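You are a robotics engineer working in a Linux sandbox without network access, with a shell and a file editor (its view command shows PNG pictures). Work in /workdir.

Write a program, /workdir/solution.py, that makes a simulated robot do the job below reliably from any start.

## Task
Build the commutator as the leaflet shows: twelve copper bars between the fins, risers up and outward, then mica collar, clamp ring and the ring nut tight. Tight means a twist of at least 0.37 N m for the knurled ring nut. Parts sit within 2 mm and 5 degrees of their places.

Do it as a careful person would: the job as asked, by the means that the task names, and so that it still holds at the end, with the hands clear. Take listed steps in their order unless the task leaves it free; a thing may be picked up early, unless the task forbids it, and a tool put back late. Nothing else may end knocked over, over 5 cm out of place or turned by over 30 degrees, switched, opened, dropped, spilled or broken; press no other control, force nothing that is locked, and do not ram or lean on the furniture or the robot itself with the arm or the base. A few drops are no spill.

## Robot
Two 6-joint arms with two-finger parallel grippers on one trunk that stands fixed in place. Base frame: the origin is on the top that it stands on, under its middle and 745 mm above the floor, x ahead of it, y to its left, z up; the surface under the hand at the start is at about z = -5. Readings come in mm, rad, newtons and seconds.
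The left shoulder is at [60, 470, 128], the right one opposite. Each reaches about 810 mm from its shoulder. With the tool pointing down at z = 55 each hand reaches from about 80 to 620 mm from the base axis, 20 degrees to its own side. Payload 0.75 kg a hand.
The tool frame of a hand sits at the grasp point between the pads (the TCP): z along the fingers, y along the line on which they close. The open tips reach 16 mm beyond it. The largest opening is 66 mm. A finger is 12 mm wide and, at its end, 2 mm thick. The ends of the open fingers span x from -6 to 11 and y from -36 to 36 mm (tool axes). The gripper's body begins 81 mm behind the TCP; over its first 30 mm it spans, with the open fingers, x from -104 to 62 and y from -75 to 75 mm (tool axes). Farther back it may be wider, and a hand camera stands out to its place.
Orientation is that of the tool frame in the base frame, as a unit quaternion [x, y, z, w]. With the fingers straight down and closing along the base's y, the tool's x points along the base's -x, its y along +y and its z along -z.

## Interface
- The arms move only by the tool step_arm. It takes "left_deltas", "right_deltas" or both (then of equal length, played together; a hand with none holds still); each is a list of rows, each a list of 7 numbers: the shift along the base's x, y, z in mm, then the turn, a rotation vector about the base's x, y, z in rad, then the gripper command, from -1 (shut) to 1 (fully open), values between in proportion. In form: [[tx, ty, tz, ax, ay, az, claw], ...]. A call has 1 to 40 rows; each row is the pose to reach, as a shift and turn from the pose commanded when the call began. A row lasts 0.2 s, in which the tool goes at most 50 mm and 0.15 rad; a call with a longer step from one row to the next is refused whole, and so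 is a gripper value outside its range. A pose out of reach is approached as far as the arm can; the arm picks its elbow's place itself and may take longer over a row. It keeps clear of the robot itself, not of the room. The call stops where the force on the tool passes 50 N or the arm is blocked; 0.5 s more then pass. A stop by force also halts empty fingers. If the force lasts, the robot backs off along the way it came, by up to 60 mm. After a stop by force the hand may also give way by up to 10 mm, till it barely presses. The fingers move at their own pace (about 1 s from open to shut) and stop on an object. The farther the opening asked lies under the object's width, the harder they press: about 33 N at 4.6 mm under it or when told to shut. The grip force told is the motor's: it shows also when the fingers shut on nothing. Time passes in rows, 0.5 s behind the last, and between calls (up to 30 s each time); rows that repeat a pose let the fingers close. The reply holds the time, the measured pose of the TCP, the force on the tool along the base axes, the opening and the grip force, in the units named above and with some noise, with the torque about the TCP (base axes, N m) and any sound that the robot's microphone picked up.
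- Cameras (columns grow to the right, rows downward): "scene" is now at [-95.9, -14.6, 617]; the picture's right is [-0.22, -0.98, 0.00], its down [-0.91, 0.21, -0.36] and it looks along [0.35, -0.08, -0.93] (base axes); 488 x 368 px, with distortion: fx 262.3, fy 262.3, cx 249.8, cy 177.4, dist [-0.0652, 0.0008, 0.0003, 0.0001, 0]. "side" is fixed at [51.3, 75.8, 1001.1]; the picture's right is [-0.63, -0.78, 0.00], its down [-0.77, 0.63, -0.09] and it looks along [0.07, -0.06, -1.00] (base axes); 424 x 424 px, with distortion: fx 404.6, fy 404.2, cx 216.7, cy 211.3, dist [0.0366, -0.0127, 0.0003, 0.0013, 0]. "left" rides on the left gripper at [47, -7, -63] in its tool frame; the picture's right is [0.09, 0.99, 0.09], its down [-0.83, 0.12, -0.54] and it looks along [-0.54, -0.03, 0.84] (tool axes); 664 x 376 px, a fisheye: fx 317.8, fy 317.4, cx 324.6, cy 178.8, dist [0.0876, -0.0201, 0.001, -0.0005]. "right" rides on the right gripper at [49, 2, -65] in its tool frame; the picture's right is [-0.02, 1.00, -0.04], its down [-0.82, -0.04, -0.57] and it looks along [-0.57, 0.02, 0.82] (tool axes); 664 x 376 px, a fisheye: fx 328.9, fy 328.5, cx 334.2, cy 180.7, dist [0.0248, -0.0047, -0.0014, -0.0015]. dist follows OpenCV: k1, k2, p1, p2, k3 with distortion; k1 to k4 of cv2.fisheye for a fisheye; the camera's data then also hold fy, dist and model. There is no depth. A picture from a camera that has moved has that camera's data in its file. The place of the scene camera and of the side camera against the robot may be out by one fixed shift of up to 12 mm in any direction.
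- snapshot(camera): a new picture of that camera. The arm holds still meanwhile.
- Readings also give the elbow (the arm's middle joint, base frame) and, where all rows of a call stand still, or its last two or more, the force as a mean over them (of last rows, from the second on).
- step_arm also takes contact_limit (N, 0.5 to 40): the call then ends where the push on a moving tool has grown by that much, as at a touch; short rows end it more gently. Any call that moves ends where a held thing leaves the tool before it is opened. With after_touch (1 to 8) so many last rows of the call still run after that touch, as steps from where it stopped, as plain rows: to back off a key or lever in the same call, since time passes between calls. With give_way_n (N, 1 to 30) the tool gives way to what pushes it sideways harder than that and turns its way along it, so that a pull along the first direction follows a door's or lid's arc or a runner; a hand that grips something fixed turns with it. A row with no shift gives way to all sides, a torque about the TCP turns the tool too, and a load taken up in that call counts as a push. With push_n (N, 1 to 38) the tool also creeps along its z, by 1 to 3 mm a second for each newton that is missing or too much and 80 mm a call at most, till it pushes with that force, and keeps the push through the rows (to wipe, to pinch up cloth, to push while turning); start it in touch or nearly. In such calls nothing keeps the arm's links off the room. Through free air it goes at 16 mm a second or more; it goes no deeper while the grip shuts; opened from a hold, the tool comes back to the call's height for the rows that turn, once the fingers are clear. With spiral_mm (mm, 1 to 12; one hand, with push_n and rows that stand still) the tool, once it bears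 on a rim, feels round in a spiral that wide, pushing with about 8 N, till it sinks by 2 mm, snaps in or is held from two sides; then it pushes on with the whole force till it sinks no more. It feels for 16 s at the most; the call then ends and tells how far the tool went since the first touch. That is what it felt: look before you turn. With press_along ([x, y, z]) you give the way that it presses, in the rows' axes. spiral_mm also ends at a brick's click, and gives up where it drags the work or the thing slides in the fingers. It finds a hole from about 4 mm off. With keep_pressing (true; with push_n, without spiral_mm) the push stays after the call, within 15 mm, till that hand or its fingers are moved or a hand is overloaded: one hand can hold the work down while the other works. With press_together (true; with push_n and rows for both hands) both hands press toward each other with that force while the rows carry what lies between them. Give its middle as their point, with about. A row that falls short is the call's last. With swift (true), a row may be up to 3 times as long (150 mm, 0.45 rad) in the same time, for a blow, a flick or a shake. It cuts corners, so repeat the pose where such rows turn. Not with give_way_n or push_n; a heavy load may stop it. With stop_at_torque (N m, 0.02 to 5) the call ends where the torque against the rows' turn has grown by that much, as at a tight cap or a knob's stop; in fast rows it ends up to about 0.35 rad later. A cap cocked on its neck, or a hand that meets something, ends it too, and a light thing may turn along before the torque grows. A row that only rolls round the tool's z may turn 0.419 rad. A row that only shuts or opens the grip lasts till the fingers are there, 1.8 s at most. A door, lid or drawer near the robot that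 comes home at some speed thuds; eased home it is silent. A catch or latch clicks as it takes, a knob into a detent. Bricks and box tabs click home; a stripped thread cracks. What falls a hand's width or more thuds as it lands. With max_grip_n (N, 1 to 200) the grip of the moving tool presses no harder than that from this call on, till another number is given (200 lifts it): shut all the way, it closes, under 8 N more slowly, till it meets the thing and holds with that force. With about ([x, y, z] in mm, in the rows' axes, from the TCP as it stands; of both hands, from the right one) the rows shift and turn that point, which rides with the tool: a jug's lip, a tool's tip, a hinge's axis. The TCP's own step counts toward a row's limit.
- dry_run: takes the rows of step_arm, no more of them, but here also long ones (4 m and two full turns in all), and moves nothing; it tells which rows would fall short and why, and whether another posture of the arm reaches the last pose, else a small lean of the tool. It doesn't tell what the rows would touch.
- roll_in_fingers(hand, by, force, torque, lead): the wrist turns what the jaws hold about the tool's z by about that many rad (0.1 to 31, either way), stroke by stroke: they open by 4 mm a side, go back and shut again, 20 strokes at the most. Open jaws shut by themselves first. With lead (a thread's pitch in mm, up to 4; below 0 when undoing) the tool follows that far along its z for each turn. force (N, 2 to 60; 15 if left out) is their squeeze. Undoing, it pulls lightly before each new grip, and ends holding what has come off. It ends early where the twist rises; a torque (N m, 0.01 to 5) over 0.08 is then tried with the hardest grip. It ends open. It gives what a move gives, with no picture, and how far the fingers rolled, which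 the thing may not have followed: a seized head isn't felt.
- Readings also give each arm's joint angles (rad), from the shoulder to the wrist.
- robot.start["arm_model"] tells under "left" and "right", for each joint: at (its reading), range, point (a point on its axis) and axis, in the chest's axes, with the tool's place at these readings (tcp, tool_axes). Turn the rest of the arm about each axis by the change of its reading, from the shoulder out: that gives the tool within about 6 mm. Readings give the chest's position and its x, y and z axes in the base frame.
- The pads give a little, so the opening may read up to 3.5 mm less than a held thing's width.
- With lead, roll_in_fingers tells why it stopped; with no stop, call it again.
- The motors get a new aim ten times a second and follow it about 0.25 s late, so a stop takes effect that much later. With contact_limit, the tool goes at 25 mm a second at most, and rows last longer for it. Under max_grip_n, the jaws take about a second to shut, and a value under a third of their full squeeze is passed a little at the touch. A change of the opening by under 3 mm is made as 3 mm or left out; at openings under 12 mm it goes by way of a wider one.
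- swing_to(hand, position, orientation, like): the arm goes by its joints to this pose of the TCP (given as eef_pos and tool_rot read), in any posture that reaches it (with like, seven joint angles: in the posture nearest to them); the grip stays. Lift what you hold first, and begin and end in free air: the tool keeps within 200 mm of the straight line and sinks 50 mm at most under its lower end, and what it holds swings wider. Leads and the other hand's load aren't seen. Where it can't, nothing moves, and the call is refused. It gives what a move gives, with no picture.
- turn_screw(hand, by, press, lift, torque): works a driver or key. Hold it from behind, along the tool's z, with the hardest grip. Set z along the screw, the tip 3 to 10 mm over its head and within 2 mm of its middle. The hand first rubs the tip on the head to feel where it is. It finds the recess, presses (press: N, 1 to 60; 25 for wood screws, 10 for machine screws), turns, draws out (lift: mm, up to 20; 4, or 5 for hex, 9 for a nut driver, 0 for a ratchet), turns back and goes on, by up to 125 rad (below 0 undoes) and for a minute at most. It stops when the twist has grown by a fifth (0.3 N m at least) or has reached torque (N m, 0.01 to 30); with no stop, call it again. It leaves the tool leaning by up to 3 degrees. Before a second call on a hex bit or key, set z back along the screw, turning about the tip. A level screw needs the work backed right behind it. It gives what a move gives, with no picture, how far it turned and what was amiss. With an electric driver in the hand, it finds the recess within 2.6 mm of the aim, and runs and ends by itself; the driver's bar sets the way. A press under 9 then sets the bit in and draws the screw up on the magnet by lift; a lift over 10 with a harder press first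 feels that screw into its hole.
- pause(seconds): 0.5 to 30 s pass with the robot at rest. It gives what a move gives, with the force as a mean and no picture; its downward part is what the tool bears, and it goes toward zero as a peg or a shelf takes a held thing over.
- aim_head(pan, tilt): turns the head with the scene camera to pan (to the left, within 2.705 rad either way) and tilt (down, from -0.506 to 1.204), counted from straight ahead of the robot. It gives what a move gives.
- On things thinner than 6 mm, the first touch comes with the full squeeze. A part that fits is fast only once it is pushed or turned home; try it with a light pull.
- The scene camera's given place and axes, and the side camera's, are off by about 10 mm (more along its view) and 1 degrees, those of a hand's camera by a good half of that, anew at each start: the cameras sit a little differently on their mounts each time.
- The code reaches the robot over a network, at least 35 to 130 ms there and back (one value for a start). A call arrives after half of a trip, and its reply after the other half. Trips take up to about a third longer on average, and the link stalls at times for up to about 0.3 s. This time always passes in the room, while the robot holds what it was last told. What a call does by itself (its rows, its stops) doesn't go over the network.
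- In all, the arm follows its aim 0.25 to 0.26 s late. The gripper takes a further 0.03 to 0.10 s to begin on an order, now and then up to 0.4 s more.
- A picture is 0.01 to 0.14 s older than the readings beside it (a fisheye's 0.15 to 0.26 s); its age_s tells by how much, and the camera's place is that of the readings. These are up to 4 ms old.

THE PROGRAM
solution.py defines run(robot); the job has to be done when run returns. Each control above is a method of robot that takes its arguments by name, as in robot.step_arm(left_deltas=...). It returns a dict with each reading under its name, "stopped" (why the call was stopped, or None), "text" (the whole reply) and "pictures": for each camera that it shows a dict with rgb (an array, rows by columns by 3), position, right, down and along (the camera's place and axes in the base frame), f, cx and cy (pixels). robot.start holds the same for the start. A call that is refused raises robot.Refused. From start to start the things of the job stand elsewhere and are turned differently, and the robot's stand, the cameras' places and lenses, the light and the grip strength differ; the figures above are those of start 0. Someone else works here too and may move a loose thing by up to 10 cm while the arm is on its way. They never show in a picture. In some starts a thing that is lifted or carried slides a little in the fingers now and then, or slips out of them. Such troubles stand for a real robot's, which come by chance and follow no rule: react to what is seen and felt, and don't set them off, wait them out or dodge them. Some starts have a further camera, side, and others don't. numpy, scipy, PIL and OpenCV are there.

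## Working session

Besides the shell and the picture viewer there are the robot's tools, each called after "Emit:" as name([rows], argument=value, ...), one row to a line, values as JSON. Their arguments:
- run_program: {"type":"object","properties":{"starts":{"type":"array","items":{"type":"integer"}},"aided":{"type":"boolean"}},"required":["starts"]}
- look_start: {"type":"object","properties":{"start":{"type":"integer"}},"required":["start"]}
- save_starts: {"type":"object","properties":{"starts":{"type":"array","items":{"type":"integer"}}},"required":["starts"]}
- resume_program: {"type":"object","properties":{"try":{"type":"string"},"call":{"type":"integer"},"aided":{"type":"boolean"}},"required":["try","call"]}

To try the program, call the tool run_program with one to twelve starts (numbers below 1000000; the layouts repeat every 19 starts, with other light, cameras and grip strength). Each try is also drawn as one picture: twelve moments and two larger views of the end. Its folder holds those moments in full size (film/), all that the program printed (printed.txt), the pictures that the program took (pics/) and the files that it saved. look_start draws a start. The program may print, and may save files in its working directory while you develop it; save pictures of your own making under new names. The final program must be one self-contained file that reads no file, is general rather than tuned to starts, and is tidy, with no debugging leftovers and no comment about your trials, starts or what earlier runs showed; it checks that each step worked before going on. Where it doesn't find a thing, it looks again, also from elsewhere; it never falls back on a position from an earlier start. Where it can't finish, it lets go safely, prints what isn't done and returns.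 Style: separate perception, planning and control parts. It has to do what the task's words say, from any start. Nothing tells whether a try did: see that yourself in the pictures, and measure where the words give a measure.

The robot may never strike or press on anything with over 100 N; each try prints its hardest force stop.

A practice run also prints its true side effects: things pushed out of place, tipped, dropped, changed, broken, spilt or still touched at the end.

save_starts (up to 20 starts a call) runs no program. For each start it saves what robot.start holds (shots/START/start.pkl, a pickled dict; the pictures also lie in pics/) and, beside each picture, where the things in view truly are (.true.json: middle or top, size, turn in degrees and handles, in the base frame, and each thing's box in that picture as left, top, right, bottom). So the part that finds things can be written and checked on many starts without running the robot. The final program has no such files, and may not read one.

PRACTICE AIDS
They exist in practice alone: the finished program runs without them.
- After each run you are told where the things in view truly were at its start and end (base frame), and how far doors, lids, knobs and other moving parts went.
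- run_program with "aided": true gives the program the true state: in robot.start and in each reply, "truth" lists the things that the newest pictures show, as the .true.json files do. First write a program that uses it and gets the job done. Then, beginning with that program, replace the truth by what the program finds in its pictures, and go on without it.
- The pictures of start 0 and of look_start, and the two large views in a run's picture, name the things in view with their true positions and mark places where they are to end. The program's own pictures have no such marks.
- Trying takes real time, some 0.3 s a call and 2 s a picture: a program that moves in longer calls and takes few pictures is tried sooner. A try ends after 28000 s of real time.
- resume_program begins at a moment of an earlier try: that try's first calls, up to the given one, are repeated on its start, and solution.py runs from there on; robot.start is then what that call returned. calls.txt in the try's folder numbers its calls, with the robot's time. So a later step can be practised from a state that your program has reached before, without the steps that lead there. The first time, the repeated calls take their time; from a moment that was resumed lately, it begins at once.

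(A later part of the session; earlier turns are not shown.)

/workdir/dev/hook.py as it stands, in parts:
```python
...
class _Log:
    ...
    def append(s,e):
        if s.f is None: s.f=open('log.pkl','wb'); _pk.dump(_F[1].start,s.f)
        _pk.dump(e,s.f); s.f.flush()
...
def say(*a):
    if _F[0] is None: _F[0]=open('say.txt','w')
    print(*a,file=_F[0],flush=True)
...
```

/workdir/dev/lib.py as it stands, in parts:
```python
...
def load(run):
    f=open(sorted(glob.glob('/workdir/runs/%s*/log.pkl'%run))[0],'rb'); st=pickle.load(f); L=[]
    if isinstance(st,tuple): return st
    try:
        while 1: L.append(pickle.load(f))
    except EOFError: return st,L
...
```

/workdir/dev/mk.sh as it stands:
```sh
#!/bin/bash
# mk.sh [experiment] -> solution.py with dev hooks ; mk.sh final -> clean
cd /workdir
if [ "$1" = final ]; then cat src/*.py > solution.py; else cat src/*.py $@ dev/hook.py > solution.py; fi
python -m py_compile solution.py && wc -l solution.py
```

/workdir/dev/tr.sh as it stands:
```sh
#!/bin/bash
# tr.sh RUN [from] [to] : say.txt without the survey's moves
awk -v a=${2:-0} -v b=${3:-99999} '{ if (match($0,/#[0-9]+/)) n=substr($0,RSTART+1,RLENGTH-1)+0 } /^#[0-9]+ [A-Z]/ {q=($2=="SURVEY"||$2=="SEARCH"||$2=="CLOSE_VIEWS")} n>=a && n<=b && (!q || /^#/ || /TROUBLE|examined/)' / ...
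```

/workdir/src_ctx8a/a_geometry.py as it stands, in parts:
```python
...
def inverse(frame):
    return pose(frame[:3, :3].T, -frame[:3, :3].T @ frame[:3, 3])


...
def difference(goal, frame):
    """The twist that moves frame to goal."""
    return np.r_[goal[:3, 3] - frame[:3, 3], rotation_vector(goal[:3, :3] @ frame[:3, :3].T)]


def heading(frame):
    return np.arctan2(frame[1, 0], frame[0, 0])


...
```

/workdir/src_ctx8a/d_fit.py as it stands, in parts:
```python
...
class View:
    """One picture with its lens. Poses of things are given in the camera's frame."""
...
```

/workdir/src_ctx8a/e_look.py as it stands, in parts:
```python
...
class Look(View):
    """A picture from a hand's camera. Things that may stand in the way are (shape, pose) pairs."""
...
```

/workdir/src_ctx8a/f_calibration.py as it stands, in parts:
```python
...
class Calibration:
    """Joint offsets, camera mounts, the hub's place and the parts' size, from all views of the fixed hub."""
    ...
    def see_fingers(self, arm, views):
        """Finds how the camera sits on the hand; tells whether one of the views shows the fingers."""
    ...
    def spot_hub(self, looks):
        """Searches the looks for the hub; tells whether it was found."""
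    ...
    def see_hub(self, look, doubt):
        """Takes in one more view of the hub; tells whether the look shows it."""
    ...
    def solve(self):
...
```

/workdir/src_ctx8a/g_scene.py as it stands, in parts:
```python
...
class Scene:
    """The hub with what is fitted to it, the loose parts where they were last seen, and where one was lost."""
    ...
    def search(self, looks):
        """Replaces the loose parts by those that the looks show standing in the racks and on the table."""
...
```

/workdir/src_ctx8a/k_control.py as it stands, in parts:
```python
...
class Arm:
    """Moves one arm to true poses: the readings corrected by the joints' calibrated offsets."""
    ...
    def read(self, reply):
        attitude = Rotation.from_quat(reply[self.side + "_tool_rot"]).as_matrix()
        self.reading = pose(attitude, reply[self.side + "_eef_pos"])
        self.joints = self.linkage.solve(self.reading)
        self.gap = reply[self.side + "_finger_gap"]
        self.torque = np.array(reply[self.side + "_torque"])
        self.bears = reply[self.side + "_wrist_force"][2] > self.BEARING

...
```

```bash
cd /workdir && dev/mk.sh final; dev/tr.sh 037_start570010 | grep -E "^ (cal|copper|mica|clamp|ring|plan)" | cut -c1-160 | tail -n 32; dev/tr.sh 037_start570010 | awk '/INSERT_BAR/{p=1} /RELEASE/{p=0} p' | grep -E " l move.* T$|find 494" | head -n 60 | sed -e 's/ gap.*//' | cut -c1-110 | grep -B1 " l move"; python - <<'E'
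import cv2,numpy as np
ims=[((cv2.imread('/workdir/runs/036_start570010/pics/%s.png'%n)/255.)**.7*255).astype(np.uint8)[::-1,::-1][:,110:560] for n in ('148_left','153_left','160_left','405_left','410_left','415_left')]
cv2.imwrite('/workdir/tmp/a.png',np.vstack([np.hstack(ims[:3]),np.hstack(ims[3:])]))
E
```

```text
2002 solution.py
 cal True [322.5 -66.9 18.9 0. 0. -7.6] 1.0417 [array([1.6, 0.8, -0.6, -2.2, -1.5, 1.4]), array([-0.3, -0.3, 0.9, -0.3, 0.4, -2.3])]
 cal True [322.7 -67.1 17.8 0. 0. -7.6] 1.043 [array([1.6, 0.8, -0.5, -2.2, -1.6, 1.4]), array([-0.4, -0.2, 0.9, -0.3, 0.4, -2.5])]
 cal True [323.1 -67.2 17.8 0. 0. -7.5] 1.0433 [array([1.5, 0.8, -0.5, -2.2, -1.6, 1.3]), array([-0.4, -0.2, 0.9, -0.5, 0.4, -2.5])]
 cal True [323.7 -67.1 18.7 0. 0. -7.5] 1.0439 [array([1.5, 0.8, -0.6, -2.1, -1.5, 1.4]), array([-0.4, -0.1, 0.6, -0.5, 0.6, -2.5])]
 cal True [323.5 -66.3 18.8 0. 0. -7.4] 1.0441 [array([1.5, 0.6, -0.5, -2.2, -1.5, 1.4]), array([-0.3, -0. , 0.5, -0.5, 0.7, -2.5])]
 cal True [323.8 -66.4 18.7 0. 0. -7.5] 1.0443 [array([1.5, 0.6, -0.5, -2.4, -1.5, 1.4]), array([-0.4, -0. , 0.5, -0.5, 0.7, -2.5])]
 cal True [323.7 -66.1 18.9 0. 0. -7.5] 1.0445 [array([1.5, 0.6, -0.5, -2.4, -1.4, 1.4]), array([-0.4, 0. , 0.4, -0.5, 0.7, -2.5])]
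 plan left 6.27 [174.1 154.1 0.5 0. 0. -18.6] lean 0 tilt 15 slant 15 width 19.1 35 roll 0.94 -> [329.5 -21.6 18.9 0. 0. 82.5] -1.1 slack 58.0
 plan left 6.29 [160.1 111.2 0.8 0. 0. -19.2] lean 0 tilt 15 slant 15 width 19.1 35 roll 0.46 -> [288.1 -38.8 18.9 0. 0. 142.5] -1.94 slack 58.0
 plan left 6.37 [241.2 131.1 0.7 0. 0. -19.5] lean 0 tilt 15 slant 15 width 19.1 35 roll 1.09 -> [350.9 -30.5 18.9 0. 0. 52.5] -0.48 slack 57.0
 plan left 6.6 [145.2 68.9 0.8 0. 0. -6.] lean 0 tilt 15 slant 15 width 19.1 35 roll 0.24 -> [279.2 -60.2 18.9 0. 0. 172.5] -2.54 slack 64.0
 plan left 6.97 [226.2 88.5 0.8 0. 0. -19.] lean 0 tilt 15 slant 15 width 19.1 35 roll -2.16 -> [306.5 -24.7 18.9 0. 0. 112.5] 1.48 slack 39.0
 plan right 6.68 [227.5 -332.9 0.4 0. 0. 23.9] lean 0 tilt 30 slant 30 width 19.1 35 roll -2.1 -> [359.2 -93.3 18.9 0. 0. -37.5] -0.01 slack 208.0
 plan right 4.64 [256.4 -222.1 0.4 0. 0. 21.9] lean 0 tilt 0 slant 0 width 19.1 35 roll -1.01 -> [317.8 -110.5 18.9 0. 0. -97.5] 1.11 slack 140.0
 plan right 4.96 [273.9 -263.2 0.8 0. 0. 22.6] lean 0 tilt 0 slant 0 width 19.1 35 roll -1.15 -> [340.8 -107.4 18.9 0. 0. -67.5] 0.55 slack 123.0
 plan right 5.03 [192.4 -249.5 1. 0. 0. 23.8] lean 0 tilt 0 slant 0 width 19.1 35 roll -0.91 -> [282.3 -83.2 18.9 0. 0. -157.5] 2.27 slack 140.0
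 plan right 5.04 [209.9 -291.1 0.8 0. 0. 23.5] lean 0 tilt 15 slant 15 width 19.1 35 roll -0.75 -> [296.4 -101.6 18.9 0. 0. -127.5] 1.45 slack 150.0
 plan right 5.53 [291.8 -305.4 0.7 0. 0. 12.6] lean 0 tilt 0 slant 0 width 19.1 35 roll -1.12 -> [368.1 -71.9 18.9 0. 0. -7.5] -0.49 slack 77.0
 plan right 7.39 [211.3 46.2 0.6 0. 0. -24.] lean 0 tilt 0 slant 0 width 19.1 35 roll 0.17 -> [365. -48.9 18.9 0. 0. 22.5] -0.98 slack 61.0
 plan left 9.18 [431.7 172.7 -5.8 0. 0. 0.] lean 0 tilt 15 slant 15 width 32.8 49 roll 1.13 -> [323.7 -66.1 53.7 0. 0. -75.] 0.2 slack 41.0
 plan right 6.81 [423.3 -212.1 -5.7 0. 0. -0.] lean 0 tilt 0 slant 0 width 50.1 66 roll -2.48 -> [323.7 -66.1 55.6 0. 0. 60.] -0.01 slack 96.0
 plan right 7.67 [344.9 -352.8 -6.4 0. 0. -0.] lean 0 tilt 0 slant 0 width 47.0 63 roll 0.43 -> [323.7 -66.1 79.8 0. 0. 60.] -0.01 slack 91.0
 #90 find 494 score 0.55 sight 210 [330.4 -14.5 80.4 1.1 0.7 82.4] vs exp [-0.3 0.6 -0.4 1.1 0.5 -0.3]
 #94 l move [330.8 -9.7 97.2] left [0.7 1.2 2.3 -0.2 0.1 0.1] F [5.1, -11.9, 0.2]
 #95 l move [329.4 -20.6 97.2] left [-0.7 -1.9 0.4 -0.6 -0.1 -0.4] F [-7.6, 16.4, -1.8]
 #96 l move [329.6 -18.7 73.3] left [-0.1 0.4 -3.9 0.3 0.2 -0.4] F [-1.7, 3.3, 5.2]
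 #113 find 494 score 0.56 sight 139 [282.3 -35.6 81.4 0.4 0.4 143.2] vs exp [0.4 0.3 0.9 0.5 -0.2 0.5]
 #117 l move [282.5 -27.1 94.9] left [-0.2 -0.3 0. -0.4 -0.3 0.2] F [8.5, -13.0, -1.5]
 #118 l move [291.2 -33.8 94.9] left [2.1 -1.2 -1.1 -0.4 0.1 0.4] F [-9.1, 14.5, -3.3]
 #119 l move [289.6 -32.7 71.] left [0.1 -0.1 -3.6 0.1 0.2 -0.] F [1.4, 0.7, 4.6]
 #136 find 494 score 0.56 sight 213 [355.1 -23.8 78.6 -0.3 -0.7 51.8] vs exp [0.3 0. -0.3 -0. -0.4 -0.8]
 #140 l move [359.1 -20.9 97.5] left [1.4 0.8 -1.2 -0. 0. 0.2] F [1.7, -5.1, 2.2]
 #141 l move [352.4 -29.6 97.5] left [-1.3 -0.9 -1.7 0. 0.3 -0.1] F [-6.7, 13.7, -3.3]
 #142 l move [353.6 -28.1 73.6] left [0.1 0.5 -4. 0.3 0.2 0.1] F [-2.7, 5.1, 2.8]
 #159 find 494 score 0.55 sight 133 [271. -59.7 76.6 -1.2 1.2 172.3] vs exp [-0.9 0.4 -1.6 1.1 1.2 0.1]
 #161 l move [268.5 -53.5 97.5] left [0.2 0.7 -2.8 -0.2 -0.2 0.2] F [2.0, -1.8, 3.4]
 #162 l move [279.4 -54.9 97.6] left [2.6 0. 0.7 -0.3 -0.3 0.3] F [2.0, -2.5, 3.1]
 #163 l move [277.5 -54.7 73.6] left [-0.2 0.1 -3.9 0. 0.1 0.1] F [2.4, -2.8, 6.9]
 #179 find 494 score 0.61 sight 139 [304.2 -16.5 77.9 -0.7 -0.8 112.7] vs exp [0.1 -0.6 -1.6 -1. -0.5 0.1]
 #183 l move [296.9 -15.1 97.1] left [-0.1 -0.1 0.4 -0.3 -0.2 0.2] F [7.3, -16.4, -0.2]
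 #184 l move [301.1 -25.3 97.1] left [0.8 -1.2 -0.8 -0.6 -0.2 0.2] F [-7.7, 18.7, -3.6]
 #185 l move [300.4 -23.4 73.2] left [0.5 -0.1 -2.4 0.3 0.1 0.2] F [-0.6, 1.6, 2.2]
```

View /workdir/tmp/a.png

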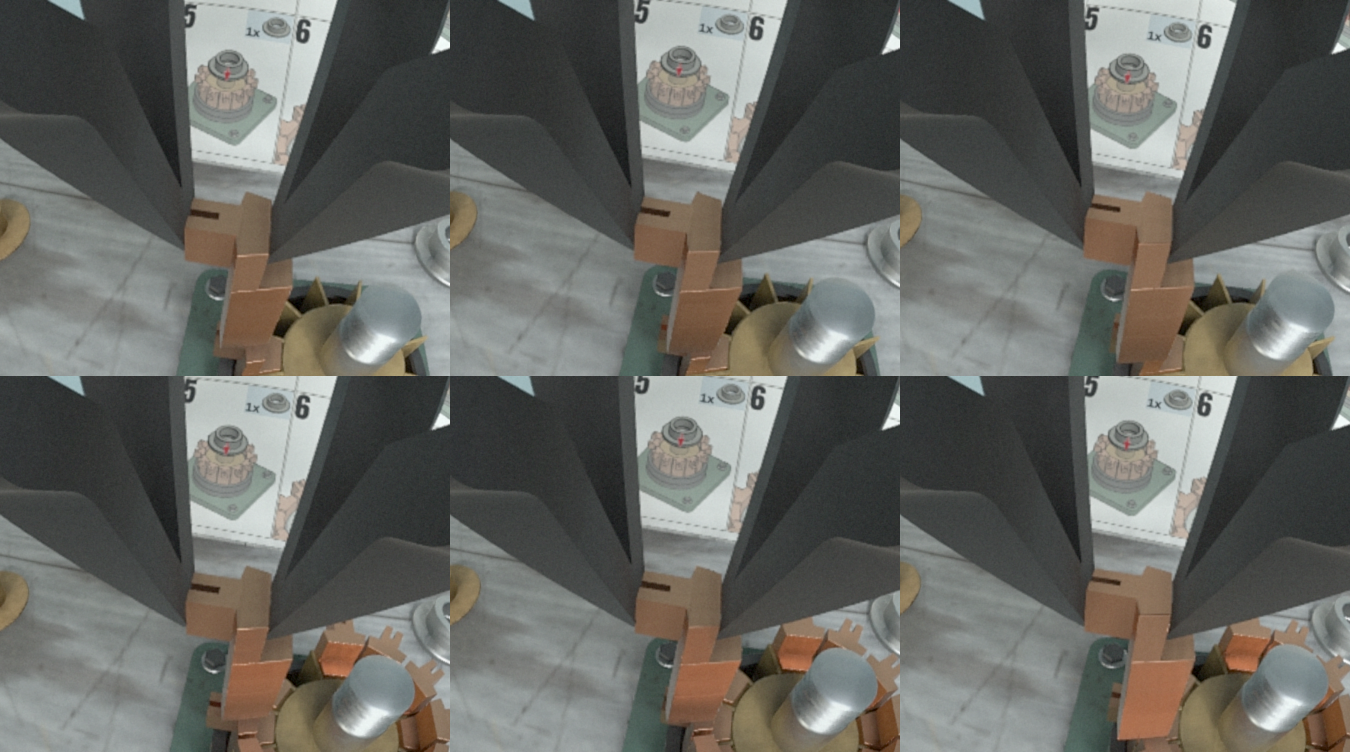

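```bash
cd /workdir && cat src/f_calibration.py; sed -n 1,82p src/e_look.py; cat runs/036_start570010/pics/148_left.json | tr -d ' \n'; echo; ls runs/036_start570010/pics/*.png | sed -n 5,34p | xargs -n1 basename | tr '\n' ' '; dev/tr.sh 037_start570010 0 82 | grep -vE " move " | cut -c1-150
```

```text
# ======================================================================================
# Perception: where the hands and their cameras truly are
# ======================================================================================


class Calibration:
    """Joint offsets, camera mounts, the hub's place and the parts' size, from all views of the fixed hub."""

    PLAIN = 0.6

    def __init__(self, arms):
        self.arms = arms
        self.hub, self.scale = None, 1.0
        self.fingers = {}
        self.sightings = []

    def see_fingers(self, arm, views):
        """Finds how the camera sits on the hand; tells whether one of the views shows the fingers."""
        doubt, best = np.array([16, 16, 16, 0.012, 0.012, 0.012]), Fit(None)
        for view in views:
            expected = inverse(view.given) @ arm.reading
            for _ in range(2):
                fit = locate(view, Fingers.shape(arm.gap), expected, doubt, keep=8)
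                best = max(best, fit, key=lambda candidate: candidate.score)
                expected = pose(expected[:3, :3], fit.frame[:3, 3])
            if best.score > self.PLAIN:
                break
        if best.score > Fit.SURE:
            self.fingers[arm] = best.frame, root_of(best.information + np.diag(doubt ** -2), [0.1] * 3 + [0.002] * 3)
            arm.mount = inverse(best.frame)
        return best.score > Fit.SURE

    def spot_hub(self, looks):
        """Searches the looks for the hub; tells whether it was found."""
        tiles = grid((X, 240, Look.TILE), (Y, 300, Look.TILE), (Z, 12, 12)) + [270, 0, 17]
        turned, candidates = Hub.turned_parts(), []
        for look in looks:
            in_view = tiles[look.shows(tiles[:, None] + turned.points[::20], 0.7)]
            candidates += [(*best, look) for best in distinct(look.scan(turned, [np.eye(4)], in_view), 30)[:1]]
        fits = [look.find(Hub.shape(), place, [7, 7, 7, 0.07, 0.07, 0.4])
                for _, place, look in sorted(candidates, key=lambda candidate: -candidate[0])[:4]]
        fits = [fit for fit in fits if fit.score > Fit.SOUND]
        if fits:
            self.hub = upright(max(fits, key=lambda fit: fit.score).place)
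            for look in sorted(looks, key=lambda look: look.distance(self.hub[:3, 3])):
                self.see_hub(look, 16)
        return bool(self.sightings)

    def see_hub(self, look, doubt):
        """Takes in one more view of the hub; tells whether the look shows it."""
        shape = Hub.shape().scaled(self.scale)
        if not look.shows(apply(self.hub, shape.points)[None], 0.5)[0]:
            return False
        fit = look.find(shape, self.hub, [doubt] * 3 + [doubt / 200] * 3)
        if fit.score > Fit.SOUND:
            nominal = pose(fit.frame[:3, :3], fit.frame[:3, 3] / self.scale)
            self.sightings.append((look.arm, look.joints, nominal, root_of(fit.information, [0.3] * 3 + [0.002] * 3)))
            self.solve()
        return fit.score > Fit.SOUND

    def unpacked(self, values):
        """The hub's pose, the scale, and for each arm its joints' offsets and the twist of its camera's mount."""
        states = dict(zip(self.arms, values[5:].reshape(-1, 2, 6)))
        return shift(*values[:3]) @ turn(Z, values[3]), values[4], states

    def misfits(self, values):
        hub, scale, states = self.unpacked(values)
        terms = [[(scale - 1) / 0.03]]
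        for arm, (offsets, twist) in states.items():
            terms += [offsets / (1.5 * DEG), self.fingers[arm][1] @ twist]
        for arm, joints, nominal, weights in self.sightings:
            offsets, twist = states[arm]
            expected = stepped(self.fingers[arm][0], twist) @ inverse(arm.linkage.forward(joints + offsets)) @ hub
            seen = pose(nominal[:3, :3], nominal[:3, 3] * scale)
            terms.append(weights @ difference(inverse(seen) @ expected, np.eye(4)))
        return np.concatenate(terms)

    def solve(self):
        values = np.r_[self.hub[:3, 3], heading(self.hub), self.scale,
                       np.ravel([np.r_[arm.offsets, np.zeros(6)] for arm in self.arms])]
        values = least_squares(self.misfits, values, loss="soft_l1", f_scale=3, x_scale="jac", ftol=1e-4).x
        self.hub, self.scale, states = self.unpacked(values)
        for arm, (offsets, twist) in states.items():
            arm.offsets, arm.mount = offsets, inverse(stepped(self.fingers[arm][0], twist))


# ======================================================================================
# Perception: finding things in the base frame
# ======================================================================================


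class Look(View):
    """A picture from a hand's camera. Things that may stand in the way are (shape, pose) pairs."""

    TILE, RANGE = 30.0, 420.0

    def __init__(self, picture, arm):
        super().__init__(picture)
        self.arm, self.joints, self.fingers = arm, arm.joints, Fingers.solid(arm.gap)
        pixels = np.mgrid[2:self.size[0]:4, 2:self.size[1]:4].T
        hidden = self.fingers.hides(arm.mount[:3, 3], apply(arm.mount, 500 * self.rays(pixels)), 1.0)
        self.clear = cv2.resize(np.uint8(~hidden).reshape(pixels.shape[:2]), tuple(self.size))
        tones = np.log(cv2.GaussianBlur(np.asarray(picture["rgb"], np.float32), (0, 0), 0.7) + 12)
        tints = np.diff(tones, axis=2)
        tints -= np.median(tints[self.clear > 0][::16], axis=0)
        masks = {"copper": (tints @ [-2, 1] > 0.25) & (tints[..., 0] < -0.2),
                 "amber": tints.sum(2) < -0.3, "grey": tints.sum(2) > -0.3}
        self.colours = {name: mask * self.clear for name, mask in masks.items()}

    @property
    def tool(self):
        return self.arm.linkage.forward(self.joints + self.arm.offsets)

    @property
    def camera(self):
        return self.tool @ self.arm.mount

    def blockers(self, things):
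        back = inverse(self.camera)
        return [(self.fingers, inverse(self.arm.mount), 0.8)] + [(shape, back @ frame, 0.3) for shape, frame in things]

    def find(self, shape, expected, doubt, things=(), method=locate):
        camera = self.camera
        fit = method(self, shape, inverse(camera) @ expected, doubt, self.blockers(things))
        fit.place = camera @ fit.frame
        return fit

    def share(self, mask, points):
        """For each group of points, the share that falls on a mask."""
        points = apply(inverse(self.camera), points)
        pixels = self.project(points.reshape(-1, 3)).reshape(points.shape[:-1] + (2,))
        return (self.sample(mask, pixels) * self.inside(pixels)).mean(-1)

    def distance(self, points):
        return length(points - self.camera[:3, 3])

    def shows(self, points, share):
        """For each group of points, whether it is near enough and that share of it is in clear view."""
        return (self.share(self.clear, points) > share) & (self.distance(points[:, 0]) < self.RANGE)

    def sweep(self, shape, place, travels, samples):
        back = inverse(self.camera)
        return sweep(self, shape, back @ place, travels @ back[:3, :3].T, samples=samples)

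    def scan(self, shape, attitudes, tiles):
        """The best (score, pose) of the shape on each level tile, over all its attitudes."""
        travels = grid((X, self.TILE / 2, 1.5), (Y, self.TILE / 2, 1.5))
        found = []
        for tile in tiles:
            scores = np.array([self.sweep(shape, shift(*tile) @ attitude, travels, 100) for attitude in attitudes])
            attitude, travel = np.unravel_index(scores.argmax(), scores.shape)
            found.append((scores.max(), shift(*tile + travels[travel]) @ attitudes[attitude]))
        return found

    def votes(self, colour, points, things):
        """For each point, how much of the colour shows round it beside the things, and how much could."""
        free = self.clear.copy()
        for shape, place in things:
            corners = apply(inverse(self.camera) @ place, shape.points[::3])
            if corners[:, 2].min() > 20:
                cv2.fillConvexPoly(free, cv2.convexHull(np.int32(self.project(corners))), 0)
        free = np.float32(cv2.erode(free, np.ones((5, 5))))
        masks = [cv2.GaussianBlur(mask, (0, 0), 7) for mask in (free * self.colours[colour], free)]
        batches = np.array_split(points[:, None], len(points) // 30000 + 1)
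        return [np.concatenate([self.share(mask, batch) for batch in batches]) * (self.distance(points) < self.RANGE)
                for mask in masks]


{"position":[271.3,2.8,192.4],"right":[-0.0207,0.9959,-0.0887],"down":[0.6649,0.0799,0.7426],"along":[0.7466,-0.0436,-0.6639],"f":339.8,"cx":320.2,"cy":194.0,"fy":339.4,"dist":[0.0105,-0.013,0.0026,-0.0005],"model":"fisheye","age_s":0.212}
004_left.png 008_right.png 011_left.png 015_left.png 019_left.png 021_left.png 024_left.png 028_left.png 030_left.png 033_left.png 037_left.png 042_right.png 046_right.png 050_right.png 053_right.png 055_right.png 059_right.png 062_right.png 064_right.png 068_right.png 072_right.png 076_right.png 082_right.png 089_left.png 093_left.png 098_left.png 102_left.png 105_left.png 112_left.png 137_left.png #0 SEE_FINGERS 
 fingers 0.75
 fingers 0.75
 score True
#3 SEE_FINGERS 
 fingers 0.74
 fingers 0.74
 score True
#6 SURVEY
#52 SPOT_HUB 
 cal True [322.5 -66.9 18.9 0. 0. -7.6] 1.0417 [array([1.6, 0.8, -0.6, -2.2, -1.5, 1.4]), array([-0.3, -0.3, 0.9, -0.3, 0.4, -2.3])]
#62 SEE_HUB 
 #55 find 2007 score 0.52 sight 574 [322.3 -66.4 18.8 0. -0.2 -7.5] vs exp [-0.3 0.4 -0.1 0.2 0. 0.1]
 cal True [322.7 -67.1 17.8 0. 0. -7.6] 1.043 [array([1.6, 0.8, -0.5, -2.2, -1.6, 1.4]), array([-0.4, -0.2, 0.9, -0.3, 0.4, -2.5])]
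#62 SEE_HUB 
 #58 find 2007 score 0.57 sight 960 [321.6 -66.5 18.4 0.4 -0.1 -7.7] vs exp [-1.1 0.5 0.6 0. 0.4 -0.2]
 cal True [323.1 -67.2 17.8 0. 0. -7.5] 1.0433 [array([1.5, 0.8, -0.5, -2.2, -1.6, 1.3]), array([-0.4, -0.2, 0.9, -0.5, 0.4, -2.5])]
#62 SEE_HUB 
 #62 find 2007 score 0.55 sight 903 [322.7 -66.9 18.3 0.2 -0.1 -7.2] vs exp [-0.4 0.2 0.5 0.1 0.2 0.3]
 cal True [323.7 -67.1 18.7 0. 0. -7.5] 1.0439 [array([1.5, 0.8, -0.6, -2.1, -1.5, 1.4]), array([-0.4, -0.1, 0.6, -0.5, 0.6, -2.5])]
#75 SEE_HUB 
 #68 find 2007 score 0.54 sight 630 [323.5 -66.7 18.2 0.3 0.3 -7.4] vs exp [-0.3 0.4 -0.6 -0.3 0.2 0.1]
 cal True [323.5 -66.3 18.8 0. 0. -7.4] 1.0441 [array([1.5, 0.6, -0.5, -2.2, -1.5, 1.4]), array([-0.3, -0. , 0.5, -0.5, 0.7, -2.5])]
#75 SEE_HUB 
 #71 find 2007 score 0.56 sight 898 [323.6 -66.5 18.6 0.2 0.2 -7.5] vs exp [0.2 -0.2 -0.2 -0.2 0.1 -0.1]
 cal True [323.8 -66.4 18.7 0. 0. -7.5] 1.0443 [array([1.5, 0.6, -0.5, -2.4, -1.5, 1.4]), array([-0.4, -0. , 0.5, -0.5, 0.7, -2.5])]
#75 SEE_HUB 
 #75 find 2007 score 0.59 sight 943 [323.8 -66.9 18.5 0.1 0.3 -7.3] vs exp [0.1 -0.6 -0.2 -0.3 0. 0.1]
 cal True [323.7 -66.1 18.9 0. 0. -7.5] 1.0445 [array([1.5, 0.6, -0.5, -2.4, -1.4, 1.4]), array([-0.4, 0. , 0.4, -0.5, 0.7, -2.5])]
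#75 SEARCH 
#75 CHOOSE copper bar 
 plan left 6.27 [174.1 154.1 0.5 0. 0. -18.6] lean 0 tilt 15 slant 15 width 19.1 35 roll 0.94 -> [329.5 -21.6 18.9 0. 0. 82.5] -1.1 slack 58.0
#75 TAKE 
 #78 find 386 score 0.60 sight 179 [175.1 154.1 1.9 -0.3 1. -19.3] vs exp [1. 0.3 1.4 -0.8 -0.6 -0.7]
 #82 find 386 score 0.62 sight 195 [174.7 154.1 1.8 -0. 0.7 -18.8] vs exp [-0.4 -0.1 -0.1 0.1 0.3 0.6]
```

```bash
cd /workdir && sed -n 1,50p src/d_fit.py; grep -n "^def locate" -A45 src/d_fit.py
```

```text
# ======================================================================================
# Perception: pictures, and fitting shapes to them
# ======================================================================================


class View:
    """One picture with its lens. Poses of things are given in the camera's frame."""

    BINS = 8
    LEVELS = 4000

    def __init__(self, picture):
        self.focal = np.array([picture["f"], picture.get("fy", picture["f"])])
        self.centre = np.array([picture["cx"], picture["cy"]])
        self.dist = np.asarray(picture.get("dist", np.zeros(5)), float)
        self.fisheye = picture.get("model") == "fisheye"
        axes = Rotation.from_matrix(np.c_[picture["right"], picture["down"], picture["along"]])
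        self.given = pose(axes.as_matrix(), picture["position"])
        rgb = cv2.GaussianBlur(np.asarray(picture["rgb"], np.float32), (0, 0), 0.7)
        self.size = np.array(rgb.shape[1::-1])
        self.tones = np.int16(self.LEVELS * np.log(rgb + 0.5 * np.median(rgb[::4, ::4]) + 10))
        self.clear = np.ones(rgb.shape[:2], np.uint8)
        self._edge_maps = None

    def project(self, points):
        radial = np.maximum(np.hypot(points[:, 0], points[:, 1]), 1e-9)
        angle = np.arctan2(radial, points[:, 2])
        k = self.dist
        if self.fisheye:
            a2 = np.minimum(angle, 1.3) ** 2
            stretch = angle * (1 + a2 * (k[0] + a2 * (k[1] + a2 * (k[2] + a2 * k[3]))))
        else:
            r2 = np.tan(np.minimum(angle, 1.0)) ** 2
            stretch = np.tan(np.minimum(angle, 1.4)) * (1 + r2 * (k[0] + r2 * (k[1] + r2 * k[4])))
        return points[:, :2] * (stretch / radial)[:, None] * self.focal + self.centre

    def rays(self, pixels):
        flat = ((np.asarray(pixels, float) - self.centre) / self.focal).reshape(-1, 1, 2)
        undistort = cv2.fisheye.undistortPoints if self.fisheye else cv2.undistortPoints
        flat = undistort(flat, np.eye(3), self.dist).reshape(-1, 2)
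        return unit(np.c_[flat, np.ones(len(flat))])

    def inside(self, pixels, border=3):
        return np.all((pixels > border) & (pixels < self.size - 1 - border), axis=-1)

    @staticmethod
    def sample(image, pixels):
        pixels = np.asarray(pixels, np.float32)
        return cv2.remap(image, pixels[..., 0], pixels[..., 1], cv2.INTER_LINEAR,
                         borderMode=cv2.BORDER_REPLICATE)
190:def locate(view, shape, expected, doubt, blockers=(), keep=4):
191-    """Finds a shape within about twice the doubt of its expected pose."""
192-    distance = length(expected[:3, 3])
193-    ray = expected[:3, 3] / distance
194-    side = unit(np.cross(ray, Y))
195-    pixel = distance / view.focal[0]
196-    radius = length(shape.points[:, :2]).mean()
197-    spread = 2 * max(doubt[:3])
198-    step = max(2 * pixel, spread / 30)
199-    across = grid((side, spread, step), (np.cross(ray, side), spread, step))
200-    candidates = []
201-    for spin in grid((Z, min(2 * doubt[5], np.pi), 4 * pixel / radius)):
202-        for depth in grid((ray, spread, 4 * pixel * distance / radius)):
203-            frame = shift(*depth) @ expected @ pose(rotation(spin))
204-            scores = sweep(view, shape, frame, across, blockers)
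205-            strain = (((across + depth) @ expected[:3, :3] / (np.array(doubt[:3]) + 4 * pixel)) ** 2).sum(1)
206-            scores -= 0.002 * strain
207-            candidates.append((scores.max(), shift(*across[scores.argmax()]) @ frame))
208-    starts = [frame for _, frame in sorted(candidates, key=lambda c: -c[0])[:keep]]
209-    fits = [refine(view, shape, frame, doubt, blockers, expected) for frame in starts]
210-    return max(fits, key=lambda fit: fit.score * fit.sight / (fit.sight + 10))
211-
212-
```

```bash
cd /workdir && cat > tmp/s6.py <<'E'
__name__='x'; exec(open('dev/lib.py').read()); import os
st,LOG=load('037_start570010'); c0=[kw for k,kw,r,n in LOG if k=='cal'][-1]
class Rb: start=st
arms={s:Arm(Rb,s) for s in('left','right')}; M={s:inverse(a.reading)@View(st['pictures'][s]).given for s,a in arms.items()}
D='runs/036_start570010/pics/'; names=[os.path.basename(f)[:-4] for f in sorted(glob.glob(D+'*.png'))[4:]]
def fr(T): return np.r_[T[:3,3],np.degrees(T[:2,2]),np.degrees(heading(T))].round(1)
def tw(d): return np.r_[d[:3],np.degrees(d[3:])].round(1)
def pic(n,gap=66):
    p=json.load(open(D+n+'.json')); p['rgb']=cv2.imread(D+n+'.png')[...,::-1]; a=arms[n[4:]]
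    a.reading=View(p).given@inverse(M[a.side]); a.joints=a.linkage.solve(a.reading); a.gap=gap; return p,a
def look(n,gap=66):
    p,a=pic(n,gap); l=Look(p,a); l.n=n; l.raw=p['rgb']; return l
cal=Calibration(list(arms.values()))
for n in names[:2]:
    p,a=pic(n); cal.see_fingers(a,[View(p)]); print(n,tw(difference(a.mount,c0['arms'][a.side][1])))
L=[look(n) for n in names[2:20]]
_f=Look.find
def find(s,sh,e,*a,**k):
    f=_f(s,sh,e,*a,**k); print('  ',s.n,len(sh.points),'%.2f %d'%(f.score,f.sight),fr(f.place),tw(difference(inverse(e)@f.place,np.eye(4)))); return f
Look.find=find
cal.spot_hub(L)
for n in names[20:26]: cal.see_hub(look(n),10)
print(fr(cal.hub),cal.scale,[(np.degrees(a.offsets).round(1),tw(difference(a.mount,c0['arms'][a.side][1]))) for a in arms.values()])
Look.find=_f
sc=Scene(cal.hub,cal.scale); sc.search(L)
for p in sc.loose: print(p.kind.NAME,fr(p.place),round(p.score,2))
E
python tmp/s6.py
```

```text
004_left [ 0.1 -0.2 -0.2 -0.1  0.1 -0.1]
008_right [-0.   0.1 -0.2  0.1  0.2  0. ]
   064_right 2007 0.50 749 [316.9 -70.5  33.5   0.   -1.6  -9.2] [-2.6 -1.5  4.5  1.6  0.2 -9.2]
   028_left 2007 0.49 921 [321.  -48.9  29.9   2.5   0.2  -4.5] [-0.   0.6  0.9 -0.3  2.5 -4.5]
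   030_left 2007 0.46 654 [322.2 -41.7  28.5   2.2   0.   -4.5] [-0.3 -1.2 -0.5 -0.1  2.2 -4.5]
   059_right 2007 0.56 797 [320.2 -62.3  31.2  -0.   -0.6  -9.4] [-0.8 -0.8  2.2  0.6  0.  -9.4]
   059_right 2007 0.56 797 [320.2 -62.3  31.2  -0.   -0.6  -9.4] [ 0.  -0.   0.   0.6  0.1  0. ]
   062_right 2007 0.55 706 [323.5 -69.8  30.6  -0.7  -0.5  -9.5] [ 3.8 -3.8  1.9  0.6 -0.6 -0. ]
   028_left 2007 0.49 921 [322.  -53.7  22.9   2.5   0.2  -4.5] [ 0.2 11.5  0.5 -0.5  2.5  2.7]
   046_right 2007 0.53 670 [319.5 -64.8  23.5  -0.   -0.3  -7. ] [ 0.8 -0.8  0.2  0.3 -0.   0. ]
   064_right 2007 0.50 750 [318.9 -64.7  19.7   0.2  -0.3  -6.8] [-0.7  0.4 -0.7  0.3  0.2  0.2]
   030_left 2007 0.46 653 [320.  -63.5  21.9  -0.1   0.   -7.4] [ 0.6  2.2  1.4  0.  -0.1 -0.4]
   033_left 2007 0.48 513 [321.4 -65.7  22.2  -0.    0.2  -7.4] [-0.4  0.9  2.2 -0.2 -0.   0. ]
   072_right 2007 0.53 585 [321.9 -65.9  19.6   0.   -0.2  -7.4] [-0.1  0.6 -0.1  0.2  0.   0. ]
   076_right 2007 0.56 961 [321.6 -65.7  18.5   0.2  -0.1  -7.7] [-0.5  0.9  0.7  0.1  0.3 -0.3]
   082_right 2007 0.55 900 [322.8 -66.5  18.3   0.1  -0.1  -7.1] [0.4 0.1 0.6 0.1 0.1 0.3]
   089_left 2007 0.54 625 [322.2 -66.4  16.8   0.4   0.2  -7.4] [-0.6  0.1 -1.  -0.2  0.4 -0. ]
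   093_left 2007 0.55 889 [323.2 -65.9  17.9   0.4   0.3  -7.7] [ 0.3 -0.3 -0.2 -0.3  0.3 -0.3]
   098_left 2007 0.59 942 [323.6 -66.2  17.9   0.1   0.2  -7.3] [-0.1 -0.4 -0.3 -0.2  0.   0.2]
[323.5 -65.5  18.6   0.    0.   -7.5] 1.045075338935967 [(array([ 1.5,  0.6, -0.4, -2.4, -1.4,  1.4]), array([ 0. ,  0.2, -0.1,  0.1,  0. ,  0.1])), (array([-0.3,  0. ,  0.4, -0.5,  0.6, -2.3]), array([-0. ,  0.1, -0.2,  0.1,  0.1,  0. ]))]
mica collar [431.3 173.2  -6.4   0.    0.    0. ] 0.56
copper bar [240.9 131.9   0.6   0.    0.  -19.6] 0.54
copper bar [226.   88.8   0.5   0.    0.  -19.2] 0.52
copper bar [ 291.8 -304.5    0.4    0.     0.    12.4] 0.52
ring nut [ 345.  -352.4   -6.6    0.     0.    -0. ] 0.49
clamp ring [ 423.1 -211.4   -5.8    0.     0.    -0. ] 0.49
copper bar [144.9  69.3   0.7   0.    0.   -6. ] 0.48
copper bar [159.2 111.5   0.3   0.    0.  -19.3] 0.48
copper bar [ 227.2 -332.5   -0.     0.     0.    23.5] 0.47
copper bar [211.   46.6   0.5   0.    0.  -23.6] 0.47
copper bar [ 256.6 -221.7    0.1    0.     0.    23.5] 0.47
copper bar [ 209.5 -290.6    0.4    0.     0.    23.2] 0.47
copper bar [ 274.1 -262.9    0.6    0.     0.    22.2] 0.45
copper bar [173.9 154.5   0.3   0.    0.  -18.8] 0.45
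copper bar [ 191.9 -249.     0.6    0.     0.    23.3] 0.45
```

```bash
cd /workdir && sed -n 92,130p runs/036_start570010/calls.txt | tr '\n' ';'; dev/tr.sh 037_start570010 88 104 | cut -c1-120
```

```text
92 268.7 s step_arm;93 271.7 s step_arm;94 272.7 s step_arm;95 274.7 s step_arm;96 276.6 s step_arm;97 277.6 s step_arm;98 279.6 s step_arm;99 281.6 s step_arm;100 282.5 s step_arm;101 284.5 s step_arm;102 286.5 s step_arm;103 287.5 s step_arm;104 289.4 s step_arm;105 291.4 s step_arm;106 295.8 s step_arm;107 299.6 s step_arm;108 303.4 s step_arm;109 303.5 s snapshot;110 305.2 s step_arm;111 306.4 s step_arm;112 307.5 s step_arm;113 307.6 s snapshot;114 309.1 s step_arm;115 311.2 s step_arm;116 313.2 s step_arm;117 318.1 s step_arm;118 322.7 s step_arm;119 322.8 s snapshot;120 324.5 s step_arm;121 325.7 s step_arm;122 328.3 s step_arm;123 330.6 s step_arm;124 330.7 s snapshot;125 332.4 s step_arm;126 333.6 s step_arm;127 334.7 s step_arm;128 337.3 s step_arm;129 339.7 s step_arm;130 339.8 s snapshot; #89 l move [330.9 -10.9 136.5] left [-0.6 0.3 -2.5 0.3 0. -0.2] F [-6.5, 14.0, -4.7] gap 18.3 
#89 SEE_HELD
 #90 find 494 score 0.55 sight 210 [330.4 -14.5 80.4 1.1 0.7 82.4] vs exp [-0.3 0.6 -0.4 1.1 0.5 -0.3]
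 #90 find 2007 score 0.48 sight 383 [323.6 -66.1 18.9 0.1 0.2 -7.7] vs exp [-0.1 -0. 0. -0.2 0. -0.2]
 #91 l move [330.7 -10.6 118.3] left [-1.1 -0.6 0.6 -0.1 -0. -0.1] F [-0.2, 1.6, 0.6] gap 18.3 
 #92 l move [330.7 -10.6 118.3] left [-0.8 -0.4 1.8 -0.1 -0. -0.1] F [7.0, -11.4, -0.3] gap 18.3 
 #93 l move [330.7 -10.6 118.3] left [1.1 1.3 -2.1 0. -0.3 0.2] F [-2.6, 4.9, -5.1] gap 18.3 
 #94 l move [330.8 -9.7 97.2] left [0.7 1.2 2.3 -0.2 0.1 0.1] F [5.1, -11.9, 0.2] gap 18.3 T
 #95 l move [329.4 -20.6 97.2] left [-0.7 -1.9 0.4 -0.6 -0.1 -0.4] F [-7.6, 16.4, -1.8] gap 18.3 T
 #96 l move [329.6 -18.7 73.3] left [-0.1 0.4 -3.9 0.3 0.2 -0.4] F [-1.7, 3.3, 5.2] gap 18.3 T
#96 RELEASE 
 #98 grip [26.] gap 26.3 pad [330.1 -19.5 65.9]
 #99 l move [323.7 -18.7 98.4] left [0.5 0.4 5.8 -0.6 -0.2 -0.1] F [-0.5, 1.2, -4.7] gap 26.3 
#99 INSPECT 
 #100 l move [329.4 -18.9 132.4] left [0. 0.7 1.4 -0. -0. 0.3] F [-5.8, 11.4, -3.0] gap 50.3 
 #101 find 2007 score 0.52 sight 435 [323.5 -66.2 18.7 0.1 0.1 -7.7] vs exp [-0.1 -0.1 -0.2 -0.2 0.1 -0.2]
 #101 find 494 score 0.61 sight 153 [329.7 -21.1 19.6 -0.4 -0.9 83.] vs exp [0.7 -0.1 1.1 -0.4 -1.1 0.7]
#101 CHOOSE copper bar 
 plan left 6.29 [160.1 111.2 0.8 0. 0. -19.2] lean 0 tilt 15 slant 15 width 19.1 35 roll 0.46 -> [288.1 -38.8 18.9 0. 0.
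#101 TAKE 
 #103 l move [157.9 96.3 91.7] left [-0.3 -1.8 -1.7 0.1 -0.1 0.1] F [0.8, -1.8, 3.8] gap 36.3 
 #104 find 386 score 0.57 sight 139 [159.5 111.6 1. 0.8 0.8 -19.8] vs exp [-0.6 0.3 0.2 -1. 0.5 -0.6]
```

```bash
cd /workdir && sed -n 78,93p runs/036_start570010/calls.txt | tr '\n' ';'; cat > solution.py <<'E'
def run(robot):
    s=robot.start
    print(s['stopped'],s['left_eef_pos'],s['left_wrist_force'],s['left_finger_gap'],s['left_joint angles'],[l for l in s['text'].split('\n') if not l.startswith(('left_','right_','chest','head','time'))])
E
cat > tmp/s7.py <<'E'
import glob,re,numpy as np
A=[]
for f in glob.glob('runs/0[23]*/say.txt'):
    prev=''
    for l in open(f):
        m=re.search(r'#(\d+) (.) move \[(.*?)\] left \[(.*?)\] F \[(.*?)\] gap (\S+) Tz \S+ (T?)',l)
        if m and not m[7]:
            d=np.array(m[4].split(),float)[:3]; A.append((round(float(np.linalg.norm(d)),1),f[5:20],int(m[1]),m[2],' '.join(m[3].split()),d.tolist(),prev.split()[1]))
        prev=l
print(len(A),np.percentile([a[0] for a in A],[50,90,99,99.9]))
for a in sorted(A)[-25:]: print(*a)
E
python tmp/s7.py
```

```text
78 242.7 s snapshot;79 244.4 s step_arm;80 245.6 s step_arm;81 245.7 s snapshot;82 247.2 s step_arm;83 249.4 s step_arm;84 251.3 s step_arm;85 255.9 s step_arm;86 260.3 s step_arm;87 260.4 s snapshot;88 262.1 s step_arm;89 263.4 s step_arm;90 264.6 s step_arm;91 266.8 s step_arm;92 268.7 s step_arm;93 271.7 s step_arm;12982 [1.2 2.3 3.8 5.8]
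5.1 030_start2018/s 94 l 298.4 -4.2 93.7 [-0.7, -0.1, 5.1] grip
5.1 032_start38000/ 343 r 191.7 131.3 37.2 [0.3, -2.8, -4.2] grip
5.3 032_start38034/ 131 r 260. -310. 200. [1.7, 0.2, 5.0] l
5.4 028_start121/sa 362 l 369.3 52.5 19.2 [-1.9, 2.9, -4.2] l
5.4 032_start38000/ 655 l 350. 370. 200. [1.7, 1.0, 5.0] r
5.4 035_start38015/ 366 r 360.6 -88.2 48.5 [1.7, -0.4, 5.1] grip
5.4 037_start570010 169 l 233.8 101.5 91.7 [2.2, 1.8, -4.6] TAKE
5.5 029_start2012/s 111 r 260. -310. 200. [1.5, -0.1, 5.3] l
5.5 035_start45004/ 118 l 282.5 -30.8 91.1 [-0.1, -0.4, 5.5] grip
5.7 029_start2005/s 352 r 367.2 -43.1 129.6 [-0.8, 1.0, -5.6] INSPECT
5.7 030_start31001/ 377 l 260. 310. 200. [3.1, -2.2, 4.2] SURVEY
5.8 030_start31002/ 125 l 243.3 41.4 108.2 [3.7, -1.2, 4.3] find
5.8 037_start570010 99 l 323.7 -18.7 98.4 [0.5, 0.4, 5.8] grip
5.9 032_start38011/ 329 l 260. 310. 200. [1.5, -0.0, 5.7] r
6.1 030_start31001/ 401 r 260. -310. 200. [1.8, -0.5, 5.8] l
6.1 035_start45008/ 173 l 322.8 5.5 106.8 [-0.2, -1.0, 6.0] find
6.4 028_start117/sa 313 r 151.6 30.2 131.1 [1.5, 2.2, 5.8] INSERT_BAR
6.4 035_start45010/ 372 r 281.4 17.7 128.9 [0.7, 1.6, 6.2] INSPECT
6.4 037_start570010 167 l 277.4 -54.8 132.8 [0.1, -1.8, 6.1] INSPECT
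6.8 035_start45004/ 96 l 265.6 -34.2 125.5 [0.1, 0.1, 6.8] INSPECT
7.0 030_start31001/ 375 l 439.4 27.4 67.2 [-0.0, -1.2, 6.9] grip
7.6 028_start121/sa 365 l 368.8 53.1 39.6 [1.0, -0.4, 7.5] grip
7.6 030_start31005/ 182 l 317.8 -0.6 121.7 [-0.2, 1.8, -7.4] INSPECT
7.9 029_start2007/s 365 l 285.1 -76.9 123.4 [1.6, -1.1, 7.7] l
8.8 032_start38000/ 629 r 351.8 -11. 153.9 [1.0, -0.5, 8.7] grip
```

Emit:
resume_program(try="036_start570010", call=95)

```text
start 570010: the program ran to its end; ended at 275 s after 0 calls; force stops 0; side effects: the hand isn't clear of wc bar0; picture: runs/038_start570010/film.png
truly, at the start (base frame, mm): copper bar middle [171.0, 156.0, 29.0], turned -18.0 degrees; copper bar middle [157.0, 113.0, 29.0], turned -18.0 degrees; copper bar middle [143.0, 70.0, 29.0], turned -7.0 degrees; copper bar middle [237.0, 134.0, 29.0], turned -18.0 degrees; copper bar middle [223.0, 91.0, 29.0], turned -18.0 degrees; copper bar middle [209.0, 48.0, 29.0], turned -22.0 degrees; copper bar middle [193.0, -248.0, 29.0], turned 23.0 degrees; copper bar middle [211.0, -290.0, 29.0], turned 23.0 degrees; copper bar middle [229.0, -331.0, 29.0], turned 23.0 degrees; copper bar middle [257.0, -221.0, 29.0], turned 23.0 degrees; copper bar middle [275.0, -262.0, 29.0], turned 23.0 degrees; copper bar middle [293.0, -303.0, 29.0], turned 14.0 degrees; mica collar middle [428.0, 177.0, 8.0], turned -109.0 degrees; steel clamp ring middle [424.0, -208.0, 10.0], turned -88.0 degrees; knurled ring nut middle [348.0, -349.0, 4.0], turned -144.0 degrees; pocket block middle [238.0, -278.0, 7.0], turned -67.0 degrees
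truly, at the end (base frame, mm): copper bar middle [329.0, -20.0, 47.0], turned 83.0 degrees; copper bar middle [157.0, 113.0, 29.0], turned -18.0 degrees; copper bar middle [143.0, 70.0, 29.0], turned -7.0 degrees; copper bar middle [237.0, 134.0, 29.0], turned -18.0 degrees; copper bar middle [223.0, 91.0, 29.0], turned -18.0 degrees; copper bar middle [209.0, 48.0, 29.0], turned -22.0 degrees; copper bar middle [193.0, -248.0, 29.0], turned 23.0 degrees; copper bar middle [211.0, -290.0, 29.0], turned 23.0 degrees; copper bar middle [229.0, -331.0, 29.0], turned 23.0 degrees; copper bar middle [257.0, -221.0, 29.0], turned 23.0 degrees; copper bar middle [275.0, -262.0, 29.0], turned 23.0 degrees; copper bar middle [293.0, -303.0, 29.0], turned 14.0 degrees; mica collar middle [428.0, 177.0, 8.0], turned -109.0 degrees; steel clamp ring middle [424.0, -208.0, 10.0], turned -88.0 degrees; knurled ring nut middle [348.0, -349.0, 4.0], turned -144.0 degrees; pocket block middle [185.0, 104.0, 7.0], turned -108.0 degrees
None [334.3, -9.2, 78.7] [-0.5, 0.8, 2.3] 26.3 [1.121, 0.665, 0.0, 1.087, -0.201, 1.274, 1.103] ["left joints allow a turn about the tool's z of: [4.014, -1.92]"]
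```

Emit:
resume_program(try="036_start570010", call=96)

```text
start 570010: the program ran to its end; ended at 277 s after 0 calls; force stops 0; side effects: the hand isn't clear of wc bar0; picture: runs/039_start570010/film.png
truly, at the start (base frame, mm): copper bar middle [171.0, 156.0, 29.0], turned -18.0 degrees; copper bar middle [157.0, 113.0, 29.0], turned -18.0 degrees; copper bar middle [143.0, 70.0, 29.0], turned -7.0 degrees; copper bar middle [237.0, 134.0, 29.0], turned -18.0 degrees; copper bar middle [223.0, 91.0, 29.0], turned -18.0 degrees; copper bar middle [209.0, 48.0, 29.0], turned -22.0 degrees; copper bar middle [193.0, -248.0, 29.0], turned 23.0 degrees; copper bar middle [211.0, -290.0, 29.0], turned 23.0 degrees; copper bar middle [229.0, -331.0, 29.0], turned 23.0 degrees; copper bar middle [257.0, -221.0, 29.0], turned 23.0 degrees; copper bar middle [275.0, -262.0, 29.0], turned 23.0 degrees; copper bar middle [293.0, -303.0, 29.0], turned 14.0 degrees; mica collar middle [428.0, 177.0, 8.0], turned -109.0 degrees; steel clamp ring middle [424.0, -208.0, 10.0], turned -88.0 degrees; knurled ring nut middle [348.0, -349.0, 4.0], turned -144.0 degrees; pocket block middle [238.0, -278.0, 7.0], turned -67.0 degrees
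truly, at the end (base frame, mm): copper bar middle [329.0, -20.0, 47.0], turned 83.0 degrees; copper bar middle [157.0, 113.0, 29.0], turned -18.0 degrees; copper bar middle [143.0, 70.0, 29.0], turned -7.0 degrees; copper bar middle [237.0, 134.0, 29.0], turned -18.0 degrees; copper bar middle [223.0, 91.0, 29.0], turned -18.0 degrees; copper bar middle [209.0, 48.0, 29.0], turned -22.0 degrees; copper bar middle [193.0, -248.0, 29.0], turned 23.0 degrees; copper bar middle [211.0, -290.0, 29.0], turned 23.0 degrees; copper bar middle [229.0, -331.0, 29.0], turned 23.0 degrees; copper bar middle [257.0, -221.0, 29.0], turned 23.0 degrees; copper bar middle [275.0, -262.0, 29.0], turned 23.0 degrees; copper bar middle [293.0, -303.0, 29.0], turned 14.0 degrees; mica collar middle [428.0, 177.0, 8.0], turned -109.0 degrees; steel clamp ring middle [424.0, -208.0, 10.0], turned -88.0 degrees; knurled ring nut middle [348.0, -349.0, 4.0], turned -144.0 degrees; pocket block middle [185.0, 104.0, 7.0], turned -108.0 degrees
None [327.2, -7.5, 87.2] [-0.4, 0.7, -4.5] 26.3 [1.131, 0.654, 0.0, 1.075, -0.199, 1.316, 1.101] ["left joints allow a turn about the tool's z of: [4.014, -1.92]"]
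```

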